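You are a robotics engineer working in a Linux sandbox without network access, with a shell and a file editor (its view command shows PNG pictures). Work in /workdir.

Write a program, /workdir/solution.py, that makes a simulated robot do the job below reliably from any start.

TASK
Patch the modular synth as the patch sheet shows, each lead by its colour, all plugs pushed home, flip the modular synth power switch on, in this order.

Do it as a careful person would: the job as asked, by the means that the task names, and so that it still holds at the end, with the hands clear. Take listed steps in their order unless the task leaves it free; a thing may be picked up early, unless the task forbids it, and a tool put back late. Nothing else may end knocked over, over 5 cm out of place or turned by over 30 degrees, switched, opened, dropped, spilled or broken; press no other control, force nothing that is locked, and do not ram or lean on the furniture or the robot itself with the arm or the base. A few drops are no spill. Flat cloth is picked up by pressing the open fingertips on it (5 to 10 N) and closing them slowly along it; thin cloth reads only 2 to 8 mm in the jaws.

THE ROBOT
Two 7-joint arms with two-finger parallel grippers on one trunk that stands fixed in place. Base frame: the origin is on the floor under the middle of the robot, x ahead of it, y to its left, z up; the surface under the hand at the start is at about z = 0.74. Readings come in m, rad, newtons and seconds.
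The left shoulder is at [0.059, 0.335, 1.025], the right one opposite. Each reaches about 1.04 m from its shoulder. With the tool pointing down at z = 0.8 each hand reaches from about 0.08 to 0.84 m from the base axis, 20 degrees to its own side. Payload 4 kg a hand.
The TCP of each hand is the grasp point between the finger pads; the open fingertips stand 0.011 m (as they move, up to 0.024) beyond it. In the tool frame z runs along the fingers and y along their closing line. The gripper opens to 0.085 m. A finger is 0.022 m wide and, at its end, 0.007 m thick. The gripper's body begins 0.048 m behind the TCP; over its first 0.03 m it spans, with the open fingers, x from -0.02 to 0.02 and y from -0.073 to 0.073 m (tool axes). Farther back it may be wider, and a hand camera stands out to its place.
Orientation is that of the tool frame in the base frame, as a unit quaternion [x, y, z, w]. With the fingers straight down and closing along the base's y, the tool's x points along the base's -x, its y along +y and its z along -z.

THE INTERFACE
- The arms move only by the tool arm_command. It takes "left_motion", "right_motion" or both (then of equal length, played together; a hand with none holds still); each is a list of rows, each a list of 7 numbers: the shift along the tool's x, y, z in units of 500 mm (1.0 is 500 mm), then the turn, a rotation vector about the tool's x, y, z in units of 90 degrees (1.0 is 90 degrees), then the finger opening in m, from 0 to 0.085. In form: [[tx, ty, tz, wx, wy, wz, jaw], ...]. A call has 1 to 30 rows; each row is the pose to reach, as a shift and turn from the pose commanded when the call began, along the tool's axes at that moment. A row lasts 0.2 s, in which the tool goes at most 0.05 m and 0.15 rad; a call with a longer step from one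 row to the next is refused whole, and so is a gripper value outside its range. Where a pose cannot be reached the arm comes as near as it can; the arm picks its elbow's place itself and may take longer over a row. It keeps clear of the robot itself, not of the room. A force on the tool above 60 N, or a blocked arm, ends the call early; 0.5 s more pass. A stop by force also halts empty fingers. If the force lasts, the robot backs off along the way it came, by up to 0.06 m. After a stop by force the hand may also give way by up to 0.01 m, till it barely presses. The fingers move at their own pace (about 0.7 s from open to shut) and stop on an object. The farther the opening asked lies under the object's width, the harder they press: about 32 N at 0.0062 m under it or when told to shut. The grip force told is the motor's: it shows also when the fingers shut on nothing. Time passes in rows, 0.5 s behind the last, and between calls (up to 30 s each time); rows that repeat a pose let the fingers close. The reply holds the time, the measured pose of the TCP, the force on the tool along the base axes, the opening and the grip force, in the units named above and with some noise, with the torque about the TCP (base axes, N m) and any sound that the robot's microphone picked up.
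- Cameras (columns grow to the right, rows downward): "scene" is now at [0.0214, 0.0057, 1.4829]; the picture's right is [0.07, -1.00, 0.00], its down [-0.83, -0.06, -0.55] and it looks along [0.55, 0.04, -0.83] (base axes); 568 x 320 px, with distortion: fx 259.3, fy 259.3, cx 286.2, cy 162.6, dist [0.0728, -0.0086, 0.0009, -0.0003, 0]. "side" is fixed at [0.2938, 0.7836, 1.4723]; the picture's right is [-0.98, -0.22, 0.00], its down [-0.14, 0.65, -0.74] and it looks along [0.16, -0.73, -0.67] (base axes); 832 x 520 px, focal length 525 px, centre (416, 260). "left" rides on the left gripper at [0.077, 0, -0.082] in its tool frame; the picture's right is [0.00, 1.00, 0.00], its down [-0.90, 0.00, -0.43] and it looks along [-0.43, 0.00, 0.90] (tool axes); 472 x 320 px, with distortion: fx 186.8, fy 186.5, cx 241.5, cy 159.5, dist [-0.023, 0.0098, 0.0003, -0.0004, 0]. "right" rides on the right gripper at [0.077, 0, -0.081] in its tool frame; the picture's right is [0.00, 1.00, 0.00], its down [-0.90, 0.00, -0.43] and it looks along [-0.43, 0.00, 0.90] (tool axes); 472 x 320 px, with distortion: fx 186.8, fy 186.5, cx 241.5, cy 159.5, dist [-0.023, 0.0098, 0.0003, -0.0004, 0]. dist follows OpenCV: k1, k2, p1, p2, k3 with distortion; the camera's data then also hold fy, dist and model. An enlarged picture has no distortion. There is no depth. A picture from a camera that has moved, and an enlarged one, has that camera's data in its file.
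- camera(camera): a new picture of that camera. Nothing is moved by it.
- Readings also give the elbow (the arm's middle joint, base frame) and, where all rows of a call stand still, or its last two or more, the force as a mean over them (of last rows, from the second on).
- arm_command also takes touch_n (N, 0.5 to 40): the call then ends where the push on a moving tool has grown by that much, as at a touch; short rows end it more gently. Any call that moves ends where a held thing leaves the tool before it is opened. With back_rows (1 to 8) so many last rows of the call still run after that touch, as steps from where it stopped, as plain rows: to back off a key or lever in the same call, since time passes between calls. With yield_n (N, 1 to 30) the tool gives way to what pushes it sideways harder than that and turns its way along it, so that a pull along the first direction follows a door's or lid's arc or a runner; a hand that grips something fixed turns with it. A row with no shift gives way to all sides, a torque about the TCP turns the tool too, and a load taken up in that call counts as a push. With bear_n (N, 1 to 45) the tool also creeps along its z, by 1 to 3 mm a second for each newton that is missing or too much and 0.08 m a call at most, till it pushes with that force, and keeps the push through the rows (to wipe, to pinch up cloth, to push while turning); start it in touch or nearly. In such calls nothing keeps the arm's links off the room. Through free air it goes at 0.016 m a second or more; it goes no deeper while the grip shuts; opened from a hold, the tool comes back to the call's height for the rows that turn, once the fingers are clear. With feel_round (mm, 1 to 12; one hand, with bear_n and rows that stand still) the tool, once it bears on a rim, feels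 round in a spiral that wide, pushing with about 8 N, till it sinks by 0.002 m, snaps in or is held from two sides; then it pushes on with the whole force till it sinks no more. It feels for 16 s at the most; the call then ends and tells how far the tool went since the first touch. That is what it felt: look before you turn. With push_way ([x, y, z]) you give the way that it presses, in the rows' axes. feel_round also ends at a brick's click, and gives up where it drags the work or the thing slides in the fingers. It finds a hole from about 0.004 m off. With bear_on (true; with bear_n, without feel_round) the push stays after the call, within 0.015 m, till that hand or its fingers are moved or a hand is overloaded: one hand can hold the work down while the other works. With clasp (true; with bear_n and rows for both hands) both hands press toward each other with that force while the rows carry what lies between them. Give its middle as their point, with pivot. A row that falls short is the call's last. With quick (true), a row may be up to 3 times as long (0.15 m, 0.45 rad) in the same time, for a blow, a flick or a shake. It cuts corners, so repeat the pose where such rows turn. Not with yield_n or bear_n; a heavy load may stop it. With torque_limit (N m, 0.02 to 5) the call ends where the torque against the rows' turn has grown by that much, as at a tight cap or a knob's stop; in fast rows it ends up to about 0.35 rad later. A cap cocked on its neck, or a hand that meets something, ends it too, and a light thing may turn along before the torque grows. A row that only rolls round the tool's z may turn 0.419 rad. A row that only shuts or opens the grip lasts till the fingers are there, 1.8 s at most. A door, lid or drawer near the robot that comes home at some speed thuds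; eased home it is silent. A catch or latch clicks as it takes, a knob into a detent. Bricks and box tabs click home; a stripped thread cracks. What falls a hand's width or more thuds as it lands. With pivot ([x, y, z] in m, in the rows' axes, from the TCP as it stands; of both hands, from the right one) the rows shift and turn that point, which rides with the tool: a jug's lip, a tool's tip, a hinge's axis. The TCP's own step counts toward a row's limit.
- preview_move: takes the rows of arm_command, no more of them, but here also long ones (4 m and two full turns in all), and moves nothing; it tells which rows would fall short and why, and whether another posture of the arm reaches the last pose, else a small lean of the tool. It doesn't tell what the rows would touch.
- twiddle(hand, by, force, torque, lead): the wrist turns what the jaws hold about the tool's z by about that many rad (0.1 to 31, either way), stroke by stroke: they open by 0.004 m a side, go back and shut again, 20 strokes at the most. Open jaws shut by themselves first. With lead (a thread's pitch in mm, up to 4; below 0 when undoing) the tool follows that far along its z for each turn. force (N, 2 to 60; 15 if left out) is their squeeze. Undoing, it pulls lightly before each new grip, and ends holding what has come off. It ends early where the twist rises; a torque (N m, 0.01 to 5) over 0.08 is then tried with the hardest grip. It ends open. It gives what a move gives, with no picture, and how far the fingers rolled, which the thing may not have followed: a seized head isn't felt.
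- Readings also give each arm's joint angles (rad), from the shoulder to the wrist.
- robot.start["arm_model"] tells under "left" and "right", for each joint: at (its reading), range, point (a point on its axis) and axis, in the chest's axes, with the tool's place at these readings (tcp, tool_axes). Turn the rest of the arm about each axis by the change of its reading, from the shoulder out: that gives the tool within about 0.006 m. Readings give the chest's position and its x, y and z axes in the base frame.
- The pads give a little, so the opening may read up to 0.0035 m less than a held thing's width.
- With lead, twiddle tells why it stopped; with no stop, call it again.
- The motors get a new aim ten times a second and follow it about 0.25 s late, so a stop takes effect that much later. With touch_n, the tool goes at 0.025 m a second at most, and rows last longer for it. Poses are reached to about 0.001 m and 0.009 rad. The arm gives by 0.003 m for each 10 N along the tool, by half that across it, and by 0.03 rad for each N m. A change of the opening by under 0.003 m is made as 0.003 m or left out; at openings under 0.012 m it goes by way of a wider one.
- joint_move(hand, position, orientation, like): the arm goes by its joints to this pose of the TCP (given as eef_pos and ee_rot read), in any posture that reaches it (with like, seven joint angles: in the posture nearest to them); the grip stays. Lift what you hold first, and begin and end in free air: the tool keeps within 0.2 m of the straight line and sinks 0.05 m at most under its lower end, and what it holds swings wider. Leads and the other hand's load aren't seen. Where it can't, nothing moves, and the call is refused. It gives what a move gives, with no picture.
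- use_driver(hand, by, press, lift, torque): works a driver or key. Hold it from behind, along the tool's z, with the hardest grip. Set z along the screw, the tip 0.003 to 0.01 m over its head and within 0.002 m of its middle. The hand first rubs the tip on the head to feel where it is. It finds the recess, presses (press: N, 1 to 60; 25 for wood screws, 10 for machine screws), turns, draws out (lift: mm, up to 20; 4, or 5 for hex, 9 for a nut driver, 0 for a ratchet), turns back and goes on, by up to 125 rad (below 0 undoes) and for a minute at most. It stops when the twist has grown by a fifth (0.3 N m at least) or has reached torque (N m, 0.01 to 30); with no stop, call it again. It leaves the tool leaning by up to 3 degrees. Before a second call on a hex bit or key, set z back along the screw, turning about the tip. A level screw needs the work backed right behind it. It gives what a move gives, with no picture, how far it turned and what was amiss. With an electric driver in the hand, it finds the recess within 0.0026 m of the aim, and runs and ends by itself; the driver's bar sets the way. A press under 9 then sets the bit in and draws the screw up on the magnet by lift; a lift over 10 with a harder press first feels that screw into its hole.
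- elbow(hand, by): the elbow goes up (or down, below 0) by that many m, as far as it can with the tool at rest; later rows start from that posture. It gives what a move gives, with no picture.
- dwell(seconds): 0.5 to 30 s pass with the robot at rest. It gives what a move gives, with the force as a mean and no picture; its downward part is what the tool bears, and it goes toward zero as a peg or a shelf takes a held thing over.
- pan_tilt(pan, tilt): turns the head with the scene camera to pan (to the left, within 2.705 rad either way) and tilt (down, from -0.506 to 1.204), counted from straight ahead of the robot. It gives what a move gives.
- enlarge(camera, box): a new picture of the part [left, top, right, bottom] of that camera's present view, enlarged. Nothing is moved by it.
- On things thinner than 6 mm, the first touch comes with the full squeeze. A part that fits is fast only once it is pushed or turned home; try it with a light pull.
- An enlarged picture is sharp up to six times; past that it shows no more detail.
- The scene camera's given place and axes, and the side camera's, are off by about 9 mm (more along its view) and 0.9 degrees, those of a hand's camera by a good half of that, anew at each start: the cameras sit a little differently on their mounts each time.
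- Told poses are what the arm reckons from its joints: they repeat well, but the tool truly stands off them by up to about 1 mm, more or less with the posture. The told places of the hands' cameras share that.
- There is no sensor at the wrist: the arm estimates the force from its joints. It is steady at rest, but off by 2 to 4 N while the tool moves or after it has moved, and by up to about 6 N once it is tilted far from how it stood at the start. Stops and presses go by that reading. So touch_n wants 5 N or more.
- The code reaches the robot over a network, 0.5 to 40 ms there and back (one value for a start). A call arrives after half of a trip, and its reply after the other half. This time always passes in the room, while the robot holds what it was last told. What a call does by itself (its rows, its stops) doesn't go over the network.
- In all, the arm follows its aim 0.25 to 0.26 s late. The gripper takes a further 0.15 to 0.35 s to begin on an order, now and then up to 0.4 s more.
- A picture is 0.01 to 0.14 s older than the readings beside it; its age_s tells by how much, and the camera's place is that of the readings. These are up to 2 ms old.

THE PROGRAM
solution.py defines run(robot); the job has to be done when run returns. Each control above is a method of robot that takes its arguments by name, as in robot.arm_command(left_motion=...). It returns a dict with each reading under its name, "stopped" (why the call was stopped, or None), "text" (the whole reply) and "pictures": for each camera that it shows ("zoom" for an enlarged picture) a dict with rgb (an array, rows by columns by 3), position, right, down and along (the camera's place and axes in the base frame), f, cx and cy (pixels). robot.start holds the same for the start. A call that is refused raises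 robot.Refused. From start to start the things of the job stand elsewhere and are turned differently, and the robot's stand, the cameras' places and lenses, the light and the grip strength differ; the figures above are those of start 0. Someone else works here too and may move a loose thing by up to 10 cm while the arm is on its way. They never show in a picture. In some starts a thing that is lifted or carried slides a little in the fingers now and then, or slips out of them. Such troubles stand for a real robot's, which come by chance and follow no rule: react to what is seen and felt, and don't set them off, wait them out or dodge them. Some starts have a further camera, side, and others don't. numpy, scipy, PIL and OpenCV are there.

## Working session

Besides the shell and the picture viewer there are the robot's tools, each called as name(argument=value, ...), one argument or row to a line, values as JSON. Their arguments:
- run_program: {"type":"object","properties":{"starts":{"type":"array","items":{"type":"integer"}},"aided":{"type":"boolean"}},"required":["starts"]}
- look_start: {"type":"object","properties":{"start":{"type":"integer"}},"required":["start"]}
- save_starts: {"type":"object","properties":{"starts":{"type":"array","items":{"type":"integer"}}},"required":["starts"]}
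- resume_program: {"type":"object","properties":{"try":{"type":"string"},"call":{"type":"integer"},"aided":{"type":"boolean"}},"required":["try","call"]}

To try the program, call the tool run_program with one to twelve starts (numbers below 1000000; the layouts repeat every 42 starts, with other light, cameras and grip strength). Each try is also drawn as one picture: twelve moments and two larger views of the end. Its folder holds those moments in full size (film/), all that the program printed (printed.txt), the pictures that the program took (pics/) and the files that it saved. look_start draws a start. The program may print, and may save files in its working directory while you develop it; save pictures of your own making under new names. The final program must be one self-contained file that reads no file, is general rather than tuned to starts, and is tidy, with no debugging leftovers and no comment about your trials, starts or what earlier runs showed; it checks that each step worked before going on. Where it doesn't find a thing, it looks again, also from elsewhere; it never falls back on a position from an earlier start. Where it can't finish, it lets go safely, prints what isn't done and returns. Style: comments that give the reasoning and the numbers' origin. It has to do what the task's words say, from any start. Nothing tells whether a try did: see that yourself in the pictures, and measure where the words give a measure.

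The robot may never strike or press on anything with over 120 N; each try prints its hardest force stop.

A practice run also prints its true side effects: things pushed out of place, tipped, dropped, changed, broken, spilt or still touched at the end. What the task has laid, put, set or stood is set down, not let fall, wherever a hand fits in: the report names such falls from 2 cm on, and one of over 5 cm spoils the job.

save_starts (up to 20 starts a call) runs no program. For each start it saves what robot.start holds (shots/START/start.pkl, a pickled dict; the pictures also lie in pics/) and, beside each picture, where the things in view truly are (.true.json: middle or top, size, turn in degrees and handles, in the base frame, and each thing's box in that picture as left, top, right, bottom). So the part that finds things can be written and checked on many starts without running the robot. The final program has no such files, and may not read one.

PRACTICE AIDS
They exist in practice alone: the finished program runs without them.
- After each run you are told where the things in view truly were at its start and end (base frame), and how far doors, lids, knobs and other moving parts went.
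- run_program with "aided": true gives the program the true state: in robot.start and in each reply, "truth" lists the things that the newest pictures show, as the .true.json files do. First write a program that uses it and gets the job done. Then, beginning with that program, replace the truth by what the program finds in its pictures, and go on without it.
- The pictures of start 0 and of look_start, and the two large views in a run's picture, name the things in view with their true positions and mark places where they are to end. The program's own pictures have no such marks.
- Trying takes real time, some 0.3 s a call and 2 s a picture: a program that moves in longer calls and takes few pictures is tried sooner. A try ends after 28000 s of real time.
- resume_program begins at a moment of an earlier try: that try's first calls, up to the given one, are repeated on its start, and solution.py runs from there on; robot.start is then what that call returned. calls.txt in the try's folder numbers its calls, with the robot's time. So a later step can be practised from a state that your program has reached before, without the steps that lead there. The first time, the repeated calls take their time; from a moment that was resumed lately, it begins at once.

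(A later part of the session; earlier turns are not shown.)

```bash
cd /workdir && cat src/60_plug.py src/78_sight.py
```

```text
# ---------------------------------------------------------------- plugs

class Plug(namedtuple("Plug", "foot axis")):
    """A plug's foot and the way its pin points."""

    def at(self, along):
        return self.foot + along * self.axis

    def to_room(self, pose):
        return Plug(pose.p + pose.R @ self.foot, pose.R @ self.axis)

    def to_tool(self, pose):
        return Plug((self.foot - pose.p) @ pose.R, self.axis @ pose.R)

    def surroundings(self, margin):
        return lattice(self.at(-BODY / 2), (margin,) * 3, margin)


# Spots round a plug as (along, aside, weight), in mm: its colour fills the body and runs on into the cable,
# but lies neither beside the body nor round the pin.
PLUG_SPOTS = np.array([(t, s, 1 / 12) for t in (-3, -11, -19, -27) for s in (-3.3, 0, 3.3)]
                      + [(t, s, -1 / 16) for t in (-3, -11, -19, -27) for s in (-9, 9)]
                      + [(t, s, -0.07) for t in (5, 11) for s in (-3.5, 0, 3.5)]
                      + [(-34, 0, 0.1), (-40, 0, 0.1), (-41, -6.5, -0.05), (-41, 6.5, -0.05)])
# Points of its outline as (along, aside, over), in m: the body's sides, the cable's sleeve, and the foot's rim,
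# which bulges "over" the axis where the plug is seen aslant. The pin's sides come last.
PLUG_RIMS = np.array([(t, side * r, over) for t, r, over in
                      [(t, PLUG_RADIUS, 0) for t in np.linspace(-0.002, 0.003 - BODY, 11)]
                      + [(-BODY - t, 0.0038 - 0.16 * t, 0) for t in (0.002, 0.0045, 0.007, 0.01)]
                      + [(0, s, np.sqrt(0.005 ** 2 - s * s)) for s in (0.0024, 0.0029, 0.0034, 0.0039)]
                      + [(t, PIN_RADIUS, 0) for t in (0.0035, 0.006, 0.0085, 0.011)] for side in (-1, 1)])
ON_PIN = PLUG_RIMS[:, 0] > 0


def plug_rims(view, plug, rims=PLUG_RIMS[~ON_PIN]):
    """Points on the outline of a plug (or of many) as this camera sees it, and the way out of the outline there."""
    foot, axis = plug.foot[..., None, :], plug.axis[..., None, :]
    aside = unit(np.cross(axis, foot - view.p))
    over = np.cross(axis, aside) * np.sign((axis * (foot - view.p)).sum(-1, keepdims=True))
    along, across, bulge = rims.T[..., None]
    return foot + along * axis + across * aside + bulge * over, np.where(bulge > 0, axis, np.sign(across) * aside)


class Clues:
    """What one view tells of plugs of one colour near a point. Strict about the colour where other leads' plugs
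    could be taken for them; lenient where the place alone rules those out."""

    def __init__(self, view, colour, near, strict):
        self.view, self.scale = view, view.scale(near)
        self.likeness = view.masks[colour] if strict else view.likeness(colour)
        # A facet (4.6 mm) that mirrors a lamp loses its colour: fill such gaps in.
        size = min(int(0.0055 * self.scale), 60) | 1
        self.filled = cv2.morphologyEx(self.likeness, cv2.MORPH_CLOSE, cv2.getStructuringElement(cv2.MORPH_ELLIPSE, (size, size)))
        self.filled[view.hidden > 0] = 0.4
        self.grain = view.grain(max(0.7, 0.0006 * self.scale))

    def hits(self, middles):
        return self.view.sample(middles[:, None], cv2.GaussianBlur(self.filled, (0, 0), 0.002 * self.scale))[:, 0]

    def colour_scores(self, plugs):
        """How well each plug matches the colours: above 1 for a clear one."""
        view, pixels = self.view, self.view.project(plugs.foot)
        # Over a plug's length the lens is as good as linear.
        along, aside = ((view.project(plugs.foot + 0.01 * way) - pixels)[:, None] / 10
                        for way in (-plugs.axis, unit(np.cross(plugs.axis, plugs.foot - view.p))))
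        return lookup(self.filled, pixels[:, None] - PLUG_SPOTS[:, :1] * along + PLUG_SPOTS[:, 1:2] * aside) @ PLUG_SPOTS[:, 2]

    def outline_scores(self, plugs):
        """How much of each plug's outline lies on an edge of the right direction, with the plug's colour inside
        the body and not inside the pin: over 0.4 for a clear one. What is hidden counts a little."""
        points, outwards = plug_rims(self.view, plugs, PLUG_RIMS)
        pixels, inside = self.view.project(points), self.view.project(points - 0.0015 * outwards)
        x, y = np.moveaxis(unit(pixels - inside), -1, 0)
        edge = np.maximum((lookup(self.grain, pixels) * np.stack([x * x - y * y, 2 * x * y], -1)).sum(-1), 0)
        colour, hidden = np.minimum(lookup(self.filled, inside) / 0.7, 1), lookup(self.view.hidden, pixels)
        return ((1 - hidden) * edge * np.where(ON_PIN, 1 - colour, colour) + 0.3 * hidden).mean(-1)

    def rims(self, plug, reach):
        """The plug's outline as the view shows it, sought within reach (m): pixels, normals, and which are plain.
        Of the edges near a point the one counts that is strong, near, and has the plug's colour inside it."""
        view = self.view
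        points, outwards = plug_rims(view, plug)
        pixels, normals = image_normals(view, points, np.cross(outwards, unit(points - view.p)), outwards)
        reach, blur = max(1.5, reach * self.scale), max(0.7, 0.00025 * self.scale)
        offsets = np.arange(-reach - 3 * blur, reach + 3 * blur, 0.25)
        lines = pixels[:, None] + offsets[:, None] * normals[:, None]
        sideways = normals[:, None, ::-1] * [1, -1] * np.where(PLUG_RIMS[~ON_PIN, 2] > 0, 0.0002, 0.0006)[:, None, None] * self.scale
        profile = np.mean([lookup(view.shades, lines + k * sideways) for k in range(-2, 3)], 0)
        step = 10 * blur * norm(ndimage.gaussian_filter1d(profile, 4 * blur, axis=1, order=1, mode="nearest"))
        inside, outside = (lookup(self.likeness, lines + side * 3 * blur * normals[:, None]) for side in (-1, 1))
        peaks = (step >= np.roll(step, 1, 1)) & (step >= np.roll(step, -1, 1)) & (abs(offsets) <= reach)
        merit = peaks * np.sqrt(step) * (0.15 + inside) * (1.3 - outside) * (1 - 0.4 * (offsets / reach) ** 2)
        best = np.arange(len(pixels)), merit.argmax(1)
        plain = (merit[best] > 0) & (step[best] > 0.07) & (inside[best] > 0.15) & (lookup(view.hidden, lines, 1)[best] == 0)
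        return lines[best], normals, plain

    def pin(self, plug):
        """Where the view shows the pin: how far along, and the pixel and normal of its middle line there; None if it is
        not plain. Bare metal may be lighter or darker than its backdrop, so a pair of edges of either sense will do."""
        view = self.view
        aside = unit(np.cross(plug.axis, plug.foot - view.p))
        along, offsets = np.linspace(0.002, PIN - 0.003, 19)[:, None], np.arange(-70, 71) * 0.0001
        strip = np.log(view.sample(plug.at(along[..., None]) + offsets[:, None] * aside, view.rgb.astype(np.float32)) + 15)
        edges = norm(ndimage.gaussian_filter1d(strip, 2.5, axis=1, order=1))
        edges /= edges + 0.02
        trials = np.array(list(itertools.product(np.arange(-8, 9) * 0.0001, np.arange(-40, 41) * 0.0001)))  # at foot, at tip
        lines = trials[:, 0] + (trials[:, 1] - trials[:, 0]) * along / PIN
        sides = [np.take_along_axis(edges, np.round((lines + r) / 0.0001).astype(int) + 70, 1).mean(0) for r in (-PIN_RADIUS, PIN_RADIUS)]
        score, middle = np.sqrt(sides[0] * sides[1]), lines[-4]
        if score.max() <= 1.12 * score[abs(middle - middle[score.argmax()]) > 0.0012].max():
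            return None
        point = plug.at(along[-4]) + middle[score.argmax()] * aside
        return along[-4], *(a[0] for a in image_normals(view, point[None], plug.axis, aside))


def fit_plug(clues, first, known):
    """Fit a plug to its outline in the views; known gives further misses, in units of their tolerance.
    Gives the plug and the number of outline points (of 38) that agree in each view."""
    across = frame(first.axis, np.array([0.3, 0.5, 0.8]))[:, :2]
    # Blur and facets make a plug look up to 0.5 mm slimmer or stouter. So that this is not taken for distance,
    # each view has two unknowns for it: one for the foot's end and one for the cable's.
    rear = np.clip(-PLUG_RIMS[~ON_PIN, 0] / BODY, 0, 1)
    x = np.zeros(5 + 2 * len(clues))
    play = np.where(np.arange(len(x)) < 5, 0.02, 0.0005)

    def unpack(x):
        return Plug(first.foot + x[:3], unit(first.axis + across @ x[3:5] / BODY))

    def off(clue, points, pixels, normals):
        """In units of what an edge is good for: 0.2 mm and half a pixel."""
        return ((clue.view.project(points) - pixels) * normals).sum(-1) / (0.5 + 0.0002 * clue.scale)

    def rim_misses(x):
        each = []
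        for clue, swell, (pixels, normals, plain) in zip(clues, x[5:].reshape(-1, 2), seen):
            points, outwards = plug_rims(clue.view, unpack(x))
            each.append(off(clue, points + np.interp(rear, (0, 1), swell)[:, None] * outwards, pixels, normals)[plain])
        return each

    def misses(x):
        # The pin's line rests on 38 edge points, so it is good for a third of what one of them is.
        pin_misses = np.array([3 * off(clue, unpack(x).at(along), pixel, normal) for clue, along, pixel, normal in pins])
        return np.r_[softened(np.concatenate(rim_misses(x)), slack), softened(pin_misses, 5.0), known(unpack(x)), x / play]

    for reach, slack in ((0.003, 4.0), (0.002, 2.0), (0.0012, 1.0)):
        seen = [clue.rims(unpack(x), reach) for clue in clues]
        pins = [(clue, *pin) for clue in clues if reach < 0.003 and (pin := clue.pin(unpack(x)))]
        x = least_squares(misses, x, x_scale=0.001, max_nfev=12).x
    return unpack(x), [int((abs(miss) < 2).sum()) for miss in rim_misses(x)]


Find = namedtuple("Find", "score plug agree")


def find_plugs(views, colour, middles, axes, known=lambda plug: [], count=1, like=None, strict=False):
    """The best few Finds round these middles and axes, which are sifted by colour, judged by colour and outline,
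    and fitted. Scores are means of the two best views, over 0.5 for a clear plug. Where the pictures leave it open,
    the plug that is most like the given one wins."""
    clues = [Clues(view, colour, middles.mean(0), strict) for view in views]

    def best_two(measure, of):
        return np.sort([measure(clue, of) for clue in clues], axis=0)[-2:].mean(0)

    def apart_from(plugs, plug):
        return np.maximum(norm(plugs.foot - plug.foot), norm(plugs.at(-BODY) - plug.at(-BODY)))

    def judge(plugs):
        scores = 0.3 * best_two(Clues.colour_scores, plugs) + 0.7 * best_two(Clues.outline_scores, plugs)
        return scores - 0.06 * np.tanh(apart_from(plugs, like) / 0.015) if like else scores

    hits = best_two(Clues.hits, middles) if views else np.zeros(0)
    middles = middles[np.argsort(-hits, kind="stable")[:min(200000 // len(axes), (hits > 0.25).sum())]]
    if not len(middles):
        return []
    plugs = Plug((middles[:, None] + axes * BODY / 2).reshape(-1, 3), np.tile(axes, (len(middles), 1)))
    best = np.argsort(-best_two(Clues.colour_scores, plugs))[:8000]
    plugs = Plug(plugs.foot[best], plugs.axis[best])
    scores, finds = judge(plugs), []
    while len(finds) < count and scores.max() > 0.25:
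        # The grid is coarse enough for a near miss to come first, so its rivals are fitted too.
        rivals, first = [], Plug(*(a[scores.argmax()] for a in plugs))
        near = norm(plugs.at(-BODY / 2) - first.at(-BODY / 2)) < 0.025 if count > 1 else True
        left = np.where(near, scores, 0)
        while len(rivals) < 4 and left.max() > scores.max() - 0.08:
            trial = Plug(*(a[left.argmax()] for a in plugs))
            plug, agree = fit_plug(clues, trial, known)
            rivals.append(Find(judge(Plug(plug.foot[None], plug.axis[None]))[0], plug, agree))
            left[np.minimum(apart_from(plugs, trial), apart_from(plugs, plug)) < 0.005] = 0
        finds.append(max(rivals, key=lambda find: find.score))
        scores = np.where(near, 0, scores)
    return finds


def flat_axes(step=10):
    return np.array([level(a) for a in np.radians(np.arange(0, 360, step))])


def lattice(middle, half, step):
    """Points of a regular grid round the middle."""
    spans = [np.arange(-round(h / step), round(h / step) + 1) * step for h in half]
    return middle + np.stack(np.meshgrid(*spans), -1).reshape(-1, 3)


def axes_round(axis, widest):
    """Directions about 12 degrees apart within that many degrees of the axis."""
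    k = np.arange(300) + 0.5
    z, turn = 1 - k / 150, k * np.pi * (3 - 5 ** 0.5)
    ball = np.c_[np.sqrt(1 - z * z) * np.cos(turn), np.sqrt(1 - z * z) * np.sin(turn), z]
    return ball[z > np.cos(np.radians(widest))] @ frame(axis, np.array([0.3, 0.5, 0.8])).T


# ---------------------------------------------------------------- seeing one lead

class Sight:
    """Finds the plugs of one colour: lying, dangling, in the fingers and in a jack."""

    def __init__(self, job, colour):
        self.job, self.eyes, self.room, self.colour = job, job.eyes, job.room, colour

    def lying(self, view, near, half, axes, count=1):
        """Plugs at the height of near and with the slope of the axes, which is what lets one camera do: (score, plug)."""
        def on_its_level(plug):
            return [(plug.at(-BODY / 2)[2] - near[2]) / 0.0003, (plug.axis[2] - axes[0, 2]) / 0.02]

        found = seek_plugs([view], self.colour, lattice(near, (*half, 0), 0.0025), axes, count)
        return [(score, fit_plug([view], self.colour, plug, on_its_level)[0]) for score, plug in found]

    def in_space(self, views, near, half, step, axes, count=1):
        """Plugs anywhere in a box on which two of the views agree: (score, plug)."""
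        found = []
        for score, plug in seek_plugs(views, self.colour, lattice(near, half, step), axes, count) if len(views) > 1 else []:
            if score > 0.55:
                plug, agree, unsure = fit_plug(views, self.colour, plug)
                log("in_air", score, plug.foot, plug.axis, agree, PINS, unsure * 1e3)
                shot(views, plug)  #DEV
                found += [(score, plug)] * (sorted(agree)[-2] >= 8)
        return found

    def crowding(self, view, plug):
        """The share of the table beside the plug, where the fingers come down, that other leads take up."""
        beside = np.r_[-20:-7:2, 8:21:2][:, None] * 0.001 * np.cross(plug.axis, UP)
        spots = plug.at(np.linspace(-BODY, 0, 12)[:, None, None]) + beside
        return sum(view.sample(spots, view.mask(colour)).mean() for colour in COLOURS if colour != self.colour)

    def on_table(self, camera, places):
        """Plugs flat on the table round these places (u, v), as (score, crowding, plug)."""
        found = []
        for u, v in places:
            near = self.room.panel.place([u, v, PLUG_RADIUS - PANEL_HEIGHT])
            view = self.eyes.zoom(camera, lattice(near, (0.12, 0.2, 0), 0.04))
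            found += [(score, self.crowding(view, plug), plug) for score, plug in self.lying(view, near, (0.17, 0.24), flat_axes(), 3)
                      if score > 0.85 and not self.eyes.behind_arm(view, plug.foot)]    # the gripper has bluish glints
        return found

    def over_synth(self):
        """Plugs that have come down on the synth or on other leads, from the head and both parked hands."""
        found = []
        for u in (-0.17, 0.05, 0.27):
            near, half = self.room.panel.place([u, 0.02, 0.025]), (0.19, 0.125, 0.085)
            views = self.eyes.zooms(lattice(near, (0.15, 0.1, 0.05), 0.05))
            found += [(score, 0, plug) for score, plug in self.in_space(views, near, half, 0.004, axes_round(UP, 180), 3)]
        return found

    def find_loose(self):
        """The lead's plugs as (crowding, plug). After a trouble it may lie anywhere, so it is sought more widely."""
        for hand in self.job.hands.values():
            self.job.park(hand)
        self.job.survey.follow_synth()
        self.job.survey.follow_sheet()
        found = self.on_table("scene", itertools.product((-0.28, 0.05, 0.38), (-0.13, 0.15)))
        if self.job.troubles or not found:
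            # The head takes a raised plug for one further off on the table.
            head = self.eyes.lens("scene")
            raised = [item for item in self.over_synth() if item[2].at(-BODY / 2)[2] > self.room.table + 0.009]
            found = raised + [item for item in found if all(norm(head.project(item[2].foot) - head.project(plug.foot)) > 6
                                                            for _, _, plug in raised)]
        for hand in self.job.hands.values():
            if not found:
                u = 0.05 - 0.3 * hand.side
                target = self.room.panel.place([u, 0.02, -PANEL_HEIGHT])
                hand.fly_to([self.eyes.facing(hand, target, attitude(0, np.radians(tilt)), 0.45) for tilt in (-10, 5, -25)])
                found = self.on_table(hand.name, [(u, -0.13), (u, 0.15)])
        plugs = []
        for _, crowding, plug in sorted(found, key=lambda item: -item[0]):
            if all(norm(plug.at(-BODY / 2) - other.at(-BODY / 2)) > 0.05 for _, other in plugs):
                plugs.append((crowding, plug))
        log("loose", [(round(float(s), 2), round(float(c), 2), p.foot) for s, c, p in found])
        if not plugs:
            raise Trouble("the lead is not to be seen")
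        return plugs[:2]

    def look_again(self, hand, plug):
        """The lying plug, as the hand's own camera sees it."""
        axes = turns(UP, np.radians(np.arange(-15, 16, 5))) @ plug.axis
        found = self.lying(self.eyes.zoom(hand.name, plug.surroundings(0.05)), plug.at(-BODY / 2), (0.025, 0.025), axes)
        log("lying", [(float(s), p.foot - plug.foot, p.axis) for s, p in found])
        if not found or found[0][0] < 0.7:
            raise Trouble("the plug is not where it was")
        return found[0][1]

    def dangling(self, cameras, near, half, step):
        """The hanging plug, if it is in that box. The cable's curl may hold it far from upright."""
        box = lattice(near, np.add(half, 0.03), 0.01)
        views = [self.eyes.zoom(camera, box) for camera in cameras if self.eyes.lens(camera).shows(near, 10)]
        found = self.in_space(views, near, half, step, axes_round(-UP, 65))
        return found[0][1] if found else None

    def settled(self, cameras, plug):
        """The dangling plug, once two looks find it in the same place."""
        near, plug = plug.at(-BODY / 2), None
        for _ in range(6):
            before, plug = plug, self.dangling(cameras, near, (0.03,) * 3, 0.003)
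            if plug and before and norm(plug.foot - before.foot) < 0.0025:
                return plug
            self.job.call("dwell", seconds=0.6 if plug and not before else 2.0)
        raise Trouble("the dangling plug is not to be seen at rest")

    def in_hand(self, hand, cameras, mounts):
        """Measure the held plug. It lies in the plane between the pads, but may have slid or turned in it."""
        hand.check_hold()
        pose, was = hand.pose, hand.held
        around = was.to_room(pose).surroundings(0.03)
        views = [self.eyes.zoom(camera, around) for camera in cameras if self.eyes.lens(camera).shows(around.mean(0), 10)]
        for view in views:
            view.remount(mounts[view.camera])
            aside = (view.p - pose.p) @ pose.R[:, 1]
            if abs(aside) > 0.015:      # the nearer finger hides part of it; 2 mm are added for the arm's error
                finger = itertools.product((-0.013, 0.013), np.sign(aside) * np.array([PLUG_RADIUS, 0.013]), (-0.04, 0.027))
                view.hide(pose.p + np.array(list(finger)) @ pose.R.T)
        middles = pose.p + lattice(np.array([0, 0, 0.022]), (0.026, 0.002, 0.026), 0.002) @ pose.R.T
        found = seek_plugs(views, self.colour, middles, flat_axes(6)[:, [0, 2, 1]] @ pose.R.T, like=was.to_room(pose))

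        def between_pads(plug):
            # What the views cannot tell (one camera alone sees no depth) stays as it was.
            grip = plug.to_tool(pose)
            return [grip.at(-BODY / 2)[1] / 0.0015, grip.axis[1] / 0.02, *(grip.foot - was.foot) / 0.003, *(grip.axis - was.axis) / 0.1]

        if found:
            plug, agree, unsure = fit_plug(views, self.colour, found[0][1], between_pads)
            grip = plug.to_tool(pose)
            log("in_hand", hand.name, found[0][0], grip.foot * 1e3, np.degrees(np.arctan2(grip.axis[0], grip.axis[2])), grip.axis[1], agree, PINS, unsure * 1e3, hand.gap)
            shot(views, plug)  #DEV
            if max(agree) >= 16:
                hand.held = grip
        return hand.held.to_room(pose)

    def check_grip(self, hand):
        self.in_hand(hand, (hand.name, "scene"), self.eyes.mounts)

    def standing(self, views, jack):
        """How high this lead's plug stands in the jack; None if no view shows it there."""
        mouth = self.room.panel.jack(jack)
        middles = lattice(mouth + (BODY / 2 + 0.005) * UP, (0.001, 0.001, 0.007), 0.001)
        seen = [(*found, view) for view in views for found in seek_plugs([view], self.colour, middles, -UP[None])]
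        seen = sorted((item for item in seen if item[0] > 0.6), key=lambda item: -item[0])
        if not seen:
            return log("standing", jack, None)
        plug, agree, unsure = fit_plug([view for _, _, view in seen], self.colour, seen[0][1],
                                       lambda plug: [*(plug.foot - mouth)[:2] / 0.0007, *plug.axis[:2] / 0.02])
        log("standing", jack, (plug.foot - mouth) * 1e3, [(v.camera, round(float(s), 2), round(float(p.foot[2] - mouth[2]) * 1e3)) for s, p, v in seen], agree)
        return plug.foot[2] - mouth[2]
```

```bash
cd /workdir && cat src/80_lead.py
```

```text
# ---------------------------------------------------------------- one lead

HOVER = PIN + 0.016     # height of a plug's foot over the jack before it is lined up; its grip may be 12 mm out
HANG = 0.4              # of the held plug over the panel, so that the other one dangles above the plugged leads
Pick = namedtuple("Pick", "cost poses hand plug grip ahead skew jaw way_up")


class Lead:
    """Brings one lead into its two jacks. One hand lifts it by a plug, the other catches the plug that then
    dangles, and each plugs its end in: a plug let go over the panel would land where no hand can take it."""

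    def __init__(self, job, colour, jacks):
        self.job, self.eyes, self.room, self.colour = job, job.eyes, job.room, colour
        self.jacks = dict(zip(job.hands.values(), sorted(jacks)))   # the left hand serves the left jack
        self.sight = Sight(job, colour)
        self.mounts = self.eyes.mounts

    def heading(self, hand, degrees):
        """A level direction, so many degrees from straight onto the panel, coming from the hand's own side."""
        return level(self.room.panel.yaw - hand.side * np.radians(degrees))

    def jack(self, hand):
        return self.room.panel.jack(self.jacks[hand])

    def close_on(self, hand, grip):
        """The body is 11 mm across its flats and 12 mm across its corners; more means another lead's cable too."""
        hand.grip(0)
        log("gap", hand.gap, hand.read("finger_force"))
        if not 0.0095 < hand.gap < 0.0135:
            raise Trouble("the fingers missed the plug")
        hand.held = grip

    # -- taking it up

    def hang_poses(self, hand, grip, degrees, start, farthest=0.6):
        """Up from start till the lead hangs free, then across to over its jacks, as far as the arms reach at that
        height. The tool leans 30 degrees, so the cable leaves the plug towards the other hand and hangs there."""
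        ahead, lean = self.heading(hand, degrees), np.arccos(grip.axis[2]) - np.radians(30)
        over = np.mean([self.jack(each) for each in self.jacks], 0) - 0.06 * ahead
        poses = []
        for (x, y, _), limit in ((start, farthest), (over, 0.53)):
            foot = np.array([np.clip(x, 0.36, limit), np.clip(y, -0.45, 0.45), self.room.panel.origin[2] + HANG])
            plug = Plug(foot, -np.cos(lean) * UP - np.sin(lean) * ahead)
            poses.append(pose_for(plug, grip, np.cos(lean) * ahead - np.sin(lean) * UP))
        return poses

    def hangs(self, hand, grip, start, and_insert):
        """Options (cost, poses) to hold the lead up; with and_insert they go on to the jack."""
        onward = self.insertions(hand, grip)[:2] if and_insert else [(0, [])]
        return [(cost + abs(degrees - 55) / 30 + 8 * (0.67 - farthest), self.hang_poses(hand, grip, degrees, start, farthest) + poses)
                for degrees in (55, 75, 35, 15) for farthest in (0.67, 0.6, 0.53) if farthest == 0.67 or farthest < start[0]
                for cost, poses, *_ in onward]

    def pinned_at(self, plugs):
        """Where the lead runs under the sheet's stand, or so near that it may; else None. It lies within 25 mm
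        of the line between its plugs, and within 60 mm of one plug's own line."""
        foot, axes = self.room.sheet
        far_end, wave = (plugs[1].foot, 0.025) if len(plugs) == 2 else (plugs[0].at(-CABLE - 2 * BODY), 0.06)
        line = np.linspace(plugs[0].foot, far_end, 30) - foot
        along = line @ axes[0]
        outside = np.maximum(abs(along) - SHEET[0] / 2, line @ unit(axes[2] * [1, 1, 0]))
        return foot + np.clip(along[outside.argmin()], -SHEET[0] / 2, SHEET[0] / 2) * axes[0] if outside.min() < wave else None

    def ways_up(self, plug, pinned):
        """Options (cost, shifts) from the grip to where the lead can be lifted. The stand is so light that a lead
        would tip it over, so one that is pinned is first drawn out low, best away from the stand's corner."""
        if pinned is None:
            return [(0, [0.06 * UP])]
        foot, (along, _, facing) = self.room.sheet
        aside, front = along * np.sign((plug.foot - pinned) @ along), unit(facing * [1, 1, 0])
        length = min(norm(plug.foot - pinned) + 0.09, CABLE + 2 * (BODY + PIN))
        return [(6 * (aside @ (pinned - foot) < 0) + 2 * abs(angle - 0.8) + 20 * height,
                 [0.02 * UP, (pinned - plug.foot + length * (np.cos(angle) * front + np.sin(angle) * aside)) * [1, 1, 0] + height * UP])
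                for angle, height in itertools.product((0.8, 0.35, 1.15), (0.02, 0.06, 0.1))]

    def pick_options(self, hand, plug, crowding, pinned, awkward):
        """The grip that also inserts is best. Next to the case only steeper ones fit, at the price of a second catch.
        Awkward ones stand askew, which reaches further, or come at a raised plug from the side."""
        raised = plug.at(-BODY / 2)[2] > self.room.table + 0.009
        down = frame(plug.axis, -UP)[:, 0]
        ways = [(0, down, 0)]
        if awkward:
            ways += [(2 + 5 * abs(skew), down, skew) for skew in (-0.55, -0.3, 0.3, 0.55)]
            ways += [(abs(roll), turns(plug.axis, roll) @ down, 0) for roll in np.radians(np.r_[-150:0:30, 30:181:30]) if raised]
        options = []
        for (degrees, flipped), (cost, ahead, skew) in itertools.product(((40, 0), (65, 0), (90, 0), (90, 1), (65, 1)), ways):
            grip, jaw = grip_of(np.radians(degrees), PLUG_RADIUS - 0.001, flipped), JAW_NARROW + 0.022 * abs(skew)
            pose = shifted(pose_for(plug, grip, ahead, skew), 0.005 * raised * UP)      # fingertips may touch the panel
            room = hand_room(self.room, [pose], jaw)[0]
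            come = [shifted(pose, -0.09 * ahead), pose]
            if room < 0.002 or pose.R[2, 2] > -0.3 or not hand.plan(come, alone_from=0):
                continue
            cost += flipped + 100 * max(0, 0.012 - room) + 4 * max(0, -hand.side * plug.foot[1]) + 25 * crowding
            lifts = (way for way in sorted(self.ways_up(plug, pinned), key=lambda way: way[0])
                     if hand.plan([pose] + [shifted(pose, by) for by in way[1]], alone_from=0))
            for (lift_cost, shifts), and_insert in itertools.product(itertools.islice(lifts, 1), {degrees == 40, False}):
                poses = come + [shifted(pose, by) for by in shifts]
                options += [Pick(cost + lift_cost + more + 5 * (not and_insert), poses + onward, hand, plug, grip, ahead, skew, jaw, shifts)
                            for more, onward in self.hangs(hand, grip, plug.foot + shifts[-1], and_insert)]
        return options

    def choose_pick(self):
        """(first posture, Pick). Awkward ways are looked into only where the plain ones come dear or have failed."""
        found = self.sight.find_loose()
        pinned = self.pinned_at([plug for _, plug in found])
        for awkward in (self.job.troubles > 1, True):
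            plans = [hand.best_plan([option for crowding, plug in found for option in self.pick_options(hand, plug, crowding, pinned, awkward)],
                                    alone_from=0) for hand in self.jacks]
            cost, postures, option = min(filter(None, plans), key=lambda plan: plan[0], default=(np.inf, None, None))
            if awkward or cost < 15:
                break
        if not option:
            raise Trouble("no hand can get at the lead")
        log("pick", option[2].name, cost, option[3], "skew", option[6], "pinned", pinned is not None, option[8][-1], option[4].axis)
        return postures[0], Pick(*option)

    def pick(self):
        posture, (_, _, hand, plug, grip, ahead, skew, jaw, way_up) = self.choose_pick()
        self.job.park(hand.other)
        hand.grip(jaw)
        hand.fly(posture)
        for height in (0.03, 0.012):
            plug = self.sight.look_again(hand, plug)
            pose = pose_for(plug, grip, ahead, skew)
            hand.slide(shifted(pose, -height * ahead))
        hand.nudge(0.017 * ahead, touch_n=5)
        log("touch", hand.pose.p - pose.p, bool(self.job.reading["stopped"]), hand.force)
        hand.nudge(-0.0015 * ahead)     # closing, the fingertips move forward by about 1 mm
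        self.close_on(hand, grip)
        hand.nudge(way_up[0], step=0.015)
        for by in way_up[1:]:
            drag = hand.plan([shifted(pose, by)], from_here=True)
            hand.trace(drag[1]) if drag else hand.slide(shifted(pose, by))

    def hang(self, hand):
        start = hand.held.to_room(hand.pose).foot
        rise = [shifted(hand.pose, 0.1 * UP)] if abs(self.room.panel.local(start)[1]) < 0.1 and start[2] < self.room.table + 0.15 else []
        for and_insert in (True, False):
            planned = hand.best_plan([(cost, rise + poses) for cost, poses in self.hangs(hand, hand.held, start, and_insert)],
                                     2, from_here=True, alone_from=len(rise) + 3)
            if planned:
                return hand.trace(planned[1][:steps_through([hand.pose] + planned[2][1])[1][len(rise) + 2] + 1])
        raise Trouble("the lead cannot be held up")

    def catch(self, hand):
        holder = hand.other
        self.job.call("dwell", seconds=3.5)     # the swing dies in about 5 s
        self.sight.check_grip(holder)
        near = holder.held.to_room(holder.pose).at(-BODY) + 0.055 * unit(holder.pose.R[:, 2] * [1, 1, 0]) - 0.26 * UP
        plug = self.sight.dangling(["scene", holder.name, hand.name], near, (0.09, 0.09, 0.06), 0.004)
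        if not plug:
            raise Trouble("the dangling plug is not to be seen")
        log("dangles", plug.at(-BODY / 2) - near)
        # If the holder's own grip is no good for the jack, this hand will have to hold the lead up in its turn.
        onward = self.insertions(hand, FREE_GRIP)[:4] if self.can_insert(holder) else self.hangs(hand, FREE_GRIP, plug.foot, True)
        options = []
        for degrees, (cost, poses, *_) in itertools.product((75, 55, 95, 30), onward + [(10, [])]):
            ahead = self.heading(hand, degrees)
            pose = pose_for(plug, FREE_GRIP, ahead)
            options.append((cost + abs(degrees - 75) / 30, [shifted(pose, -0.07 * pose.R[:, 2]), pose, *poses], ahead))
        planned = hand.best_plan(options, alone_from=2)
        if not planned:
            raise Trouble("the dangling plug cannot be reached")
        ahead = planned[2][2]
        log("catch", hand.name, planned[0], ahead)
        self.room.dangling = plug.at(PIN)
        try:
            hand.fly(planned[1][0])
        finally:
            self.room.dangling = None
        hand.grip(0.036)
        pose = pose_for(self.sight.settled(["scene", hand.name], plug), FREE_GRIP, ahead)
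        hand.slide(shifted(pose, -0.04 * pose.R[:, 2]))
        hand.slide(pose, step=0.015)
        self.close_on(hand, FREE_GRIP)

    def let_dangle(self, hand):
        """The hands trade heights, and this one lets its plug go where it will hang, to catch it anew."""
        holder = hand.other
        start = holder.held.to_room(holder.pose).foot
        for and_insert in (True, False):
            for _, poses in self.job.ranked(self.hangs(holder, holder.held, start, and_insert))[:8]:
                if not holder.plan(poses, from_here=True, alone_from=0):
                    continue
                rise = holder.plan(poses[:2], from_here=True, alone_from=0)[1]
                for aside, drop in ((0.1, 0.17), (0.14, 0.13), (0.16, 0.08)):
                    low = poses[1].p - aside * self.heading(hand, 90) + 0.03 * self.heading(hand, 0) - drop * UP
                    step_back = shifted(hand.pose, -0.06 * self.heading(hand, 90))
                    sink = hand.plan([step_back, Pose(low, hand.pose.R)], from_here=True, alone_from=0)
                    if sink and self.move_in_turns((holder, hand), (rise, sink[1])):
                        log("let dangle", hand.name, aside)
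                        return self.let_go(hand, 0.05)
        raise Trouble("the hands cannot trade heights")

    def move_in_turns(self, hands, courses):
        turns = in_turns(hands, courses)
        for hand, postures in turns or []:
            hand.trace(postures)
        return bool(turns)

    def let_go(self, hand, jaw=JAW_NARROW):
        hand.held = None
        hand.grip(jaw)
        hand.nudge(-0.07 * hand.aim.R[:, 2], step=0.02)

    # -- bringing it to the jacks

    def stances(self, hand, grip, height):
        """(cost, pose, heading) with a plug so held at that height over the hand's jack, the clearest first."""
        jack, stances = self.jacks[hand], []
        others = [self.room.panel.jack(other) for other in self.room.plugged if other != jack]
        for degrees in range(-30, 121, 15):
            ahead = self.heading(hand, degrees)
            pose = pose_for(Plug(self.jack(hand) + height * UP, -UP), grip, ahead)
            if hand_room(self.room, [pose], 2 * PLUG_RADIUS, jack)[0] < 0.002 or not len(hand.chain.postures(pose)):
                continue
            # A plugged lead stands up from its plug for some 90 mm before it bends over.
            middles, radii = hand_outline(pose.p[None], pose.R[None], JAW_NARROW)
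            cables = [(post_distance(middles, other, 0.11, 0.003) - radii).min() for other in others]
            stances.append((abs(degrees - 60) / 45 + sum(60 * max(0, 0.025 - room) for room in cables), pose, ahead))
        return sorted(stances, key=lambda stance: stance[0])

    def insertions(self, hand, grip):
        """Options (cost, poses, heading) to bring the held plug down over its jack, and in till it stands by itself."""
        if not 15 < np.degrees(np.arctan2(grip.axis[0], grip.axis[2])) < 55:
            return []
        return [(cost, [shifted(pose, 0.14 * UP - 0.02 * ahead), shifted(pose, (HOVER - 0.006) * UP), pose], ahead)
                for cost, pose, ahead in self.stances(hand, grip, 0.006)]

    def can_insert(self, hand):
        """Not if the plug has slid so far that the pads have only its pin or cable."""
        return hand.gap > 0.009 and bool(hand.best_plan(self.insertions(hand, hand.held), 1, from_here=True, alone_from=0))

    def watch_posts(self, hand, worker_ahead):
        """Options (cost, poses) for the hand to look across the other's work, low, from in front of the case."""
        panel = self.room.panel
        jack = self.jack(hand.other)
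        target, u = jack + 0.02 * UP, panel.local(jack)[0]
        options = []
        for aside, v, w, degrees in itertools.product((0.1, 0.13, 0.16), (-0.105, -0.135), (0.09, 0.125), (90, 70)):
            ahead = self.heading(hand, degrees)
            pose = Pose(panel.place([u - hand.side * aside, v, w]), attitude(np.arctan2(ahead[1], ahead[0]), GRIP_ANGLE))
            lens = self.eyes.lens(hand.name, pose)
            sight, line = unit((target - lens.p) * [1, 1, 0]), np.linspace(lens.p, target, 40)
            hidden = sum(post_distance(line, panel.jack(other), 0.06, 0.007).min() < 0.004 for other in self.room.plugged)
            # Its own fingers hide what lies straight ahead, and two lines of sight tell most at right angles.
            cost = (3 * hidden + 3 * (sight @ ahead > np.cos(np.radians(13))) + 4 * (sight @ worker_ahead) ** 2
                    + 10 * norm(target - lens.p) + 10 * w)
            if len(hand.chain.postures(pose)):
                options.append((cost, [shifted(pose, (0.19 - w) * UP), pose]))
        return options

    def bring_both(self):
        """One plug to over its jack, the other hand to where it can watch. Gives the first hand."""
        for hand in sorted(self.jacks, key=lambda hand: self.jacks[hand][1]):
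            for cost, poses, ahead in self.job.ranked(self.insertions(hand, hand.held))[:5]:
                if not hand.plan(poses, from_here=True, alone_from=0):
                    continue
                course = hand.plan(poses[:2], from_here=True, alone_from=0)[1]
                for _, post in self.job.ranked(self.watch_posts(hand.other, ahead))[:12]:
                    watch = hand.other.plan(post, from_here=True, alone_from=0)
                    if watch and self.move_in_turns((hand, hand.other), (course, watch[1])):
                        log("bring", hand.name, cost, ahead, self.room.panel.local(post[-1].p))
                        return hand
        raise Trouble("the hands cannot bring the lead to its jacks")

    def bring_second(self, hand):
        _, _, (_, poses, ahead) = hand.best_plan(self.insertions(hand, hand.held), from_here=True, alone_from=0)
        course = hand.plan(poses[:2], from_here=True, alone_from=0)[1]
        watcher, outlines = hand.other, arm_outline(hand.chain, course, hand.gap)

        def makes_way(post):
            middles, radii = hand_outline(post.p[None], post.R[None], JAW_NARROW)
            return apart(*outlines, middles[0], radii).min() > 0.012

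        posts = [(cost, post[1:]) for cost, post in self.watch_posts(watcher, ahead) if makes_way(post[1])]
        watch = watcher.best_plan(posts, from_here=True)
        log("second", hand.name, ahead, watch and self.room.panel.local(watch[2][1][-1].p))
        if watch:
            watcher.trace(watch[1])
        if not watch or hand.room_round(course).min() < 0:
            self.job.withdraw(watcher)
            self.job.park(watcher)
        hand.trace(course)

    # -- plugging it in

    def measure(self, hand):
        """The held plug as both hands' cameras show it, counted from its jack."""
        plug = self.sight.in_hand(hand, self.job.hands, self.mounts)
        return Plug(plug.foot - self.jack(hand), plug.axis)

    def line_up(self, hand):
        """The pin upright and 5 mm over the jack. A jack takes a pin that is 1.8 mm off, and a last correction
        of under 3 mm comes true to well within that."""
        for _ in range(4):
            plug = self.measure(hand)
            log("align", plug.at(PIN) * 1e3, plug.axis)
            hand.correct(pose_for(Plug(self.jack(hand) + (PIN + 0.005) * UP, -UP), hand.held, hand.pose.R[:, 2]))
            if norm(plug.at(PIN)[:2]) + BODY * norm(plug.axis[:2]) < 0.003:
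                return

    def entered(self, hand):
        """The height of the plug's foot if its pin is 3 mm or more down the hole, not on the nut or tipped over; else None."""
        plug = self.measure(hand)
        log("height", plug.foot * 1e3, plug.axis)
        return plug.foot[2] if plug.foot[2] < PIN - 0.003 and norm(plug.foot[:2]) < 0.004 and norm(plug.axis[:2]) < 0.14 else None

    def insert(self, hand):
        """The jack's spring is heard to snap behind the pin's tip when the plug is home."""
        jack, snaps = self.jacks[hand], self.job.heard["snap"]
        self.mounts = self.job.survey.register()
        self.line_up(hand)
        hand.nudge(-0.011 * UP, touch_n=7)      # the first 6 mm of the jack take about 3 N
        height = self.entered(hand)
        if height is None:
            hand.slide(hand.aim, rest=4, bear_n=12, feel_round=5, push_way=(-UP @ hand.aim.R).tolist())
            log("felt", self.job.reading["stopped"])
            height = self.entered(hand)
        home = self.job.heard["snap"] > snaps
        if height is None and not home:
            hand.nudge(0.02 * UP)
            raise Trouble("the pin does not find the jack")
        self.room.plugged[jack] = self.colour
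        # From about 21 N the plug slides in the pads, and the hand sinks further than it: keep that off the panel.
        spare = hand_room(self.room, [hand.pose], hand.gap, jack)[0] - 0.001
        if home or hand.drive(-UP, min(height + 0.004, spare), 26, "snap"):
            self.job.home.add(jack)
        self.let_go(hand)

    def reach_for(self, hand, grip, height):
        """The open fingers round the plug that stands in the hand's jack."""
        options = []
        for cost, pose, _ in self.stances(hand, grip, height):
            back = shifted(pose, -0.07 * pose.R[:, 2])
            options.append((cost + 2 * norm(turn_of(hand.pose.R.T @ pose.R)), [shifted(back, 0.11 * UP), back, pose]))
        planned = hand.best_plan([(cost, poses[1:]) for cost, poses in options if norm(poses[1].p - hand.pose.p) < 0.08],
                                 1, from_here=True, skip=self.jacks[hand])
        hand.grip(JAW_NARROW)
        if planned:
            hand.slide(planned[2][1][0])
        else:
            self.job.withdraw(hand)
            planned = hand.best_plan(options, skip=self.jacks[hand])
            if not planned:
                raise Trouble("the plug in the jack cannot be reached")
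            hand.fly(planned[1][0])
            hand.trace(planned[1][:steps_through(planned[2][1])[1][1] + 1])
        hand.slide(planned[2][1][-1], step=0.015)

    def height(self, hand):
        """Of the plug that stands in the hand's jack; None if it is not there."""
        views = self.eyes.zooms(Plug(self.jack(hand), -UP).surroundings(0.04))
        for view in views:
            view.remount(self.mounts[view.camera])
        return self.sight.standing(views, self.jacks[hand])

    def press_home(self, hand):
        """Where friction alone would not carry the push, the pads bear on the plug's shoulder. No plug takes over 45 N."""
        jack = self.jacks[hand]
        if hand.held is not None:
            self.let_go(hand)
        height = self.height(hand)
        if height is None:
            del self.room.plugged[jack]
            return
        self.reach_for(hand, SHOULDER_GRIP, max(height, 0) + 0.002)     # a measured height may be 2 mm short
        hand.grip(0)
        log("shoulder", hand.gap)
        snapped = hand.gap > EMPTY and hand.drive(-UP, max(height, 0) + 0.009, 48, "snap")
        self.let_go(hand)
        if not snapped:
            height = self.height(hand)
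            if height is None or height > 0.002:
                raise Trouble("the plug does not go home")
        self.job.home.add(jack)

    def unplug(self, hand):
        """The other plug is lost or badly held: begin anew from this one, whose place is known."""
        jack = self.jacks[hand]
        self.reach_for(hand, FREE_GRIP, 0)
        self.close_on(hand, FREE_GRIP)
        if not hand.drive(UP, 0.012, 40, "pop"):
            self.let_go(hand)
            raise Trouble("the plug does not come out")
        self.job.pulled += 1
        self.job.home.remove(jack)
        del self.room.plugged[jack]
        hand.nudge(0.03 * UP, step=0.01)

    def lay_down(self):
        """Giving up: a lead that is in the air is laid along the front of the synth, not let fall."""
        holding = sorted((hand for hand in self.jacks if hand.held is not None), key=lambda hand: hand.pose.p[2])
        for hand in holding:
            if hand is holding[-1] and not any(jack in self.room.plugged for jack in self.jacks.values()):
                self.job.park(hand.other)
                options = []
                for aside, degrees in itertools.product((0.25, 0.15, 0.32), (90, 60, 120, -90)):
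                    foot = self.room.panel.place([0.05 - hand.side * aside, -0.14, 0.012 - PANEL_HEIGHT])
                    pose = pose_for(Plug(foot, -self.heading(hand, degrees)), hand.held, -UP)
                    options.append((len(options), [shifted(pose, 0.25 * UP), pose]))
                planned = hand.best_plan(options, 1, from_here=True)
                if planned:
                    hand.trace(planned[1])
            self.let_go(hand)
            self.job.withdraw(hand)

    # -- the whole

    def step(self):
        holding = [hand for hand in self.jacks if hand.held is not None]
        to_go = [hand for hand, jack in self.jacks.items() if jack not in self.room.plugged]
        proud = [hand for hand, jack in self.jacks.items() if hand not in to_go and jack not in self.job.home]
        if proud:
            self.press_home(proud[0])
        elif len(to_go) == 1:
            hand = to_go[0]
            if hand.held is None or not self.can_insert(hand):
                return self.unplug(hand.other)
            self.bring_second(hand)
            checkpoint(self.job, "insert2")  #DEV
            self.insert(hand)
        elif not holding:
            self.pick()
        elif len(holding) == 1:
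            self.hang(holding[0])
            checkpoint(self.job, "hung")  #DEV
            self.catch(holding[0].other)
        else:
            for hand in holding:
                self.sight.check_grip(hand)
                if not self.can_insert(hand):
                    return self.let_dangle(hand)
            self.job.survey.follow_synth()
            first = self.bring_both()
            checkpoint(self.job, "insert1")  #DEV
            self.insert(first)

    def patch(self):
        """Each step goes by what the hands hold and what is plugged, so after a trouble it just goes on from there."""
        self.job.troubles = 0
        for _ in range(40):     # a lead takes four steps if all goes well
            if self.job.home.issuperset(self.jacks.values()) or self.job.troubles > TRIES:
                break
            checkpoint(self.job, self.colour)  #DEV
            if not self.job.attempt(self.step):
                self.job.troubles += 1
                self.job.attempt(self.job.collect_hands)
        self.job.attempt(self.lay_down)
        for hand in self.jacks:
            self.job.attempt(self.job.withdraw, hand)
```

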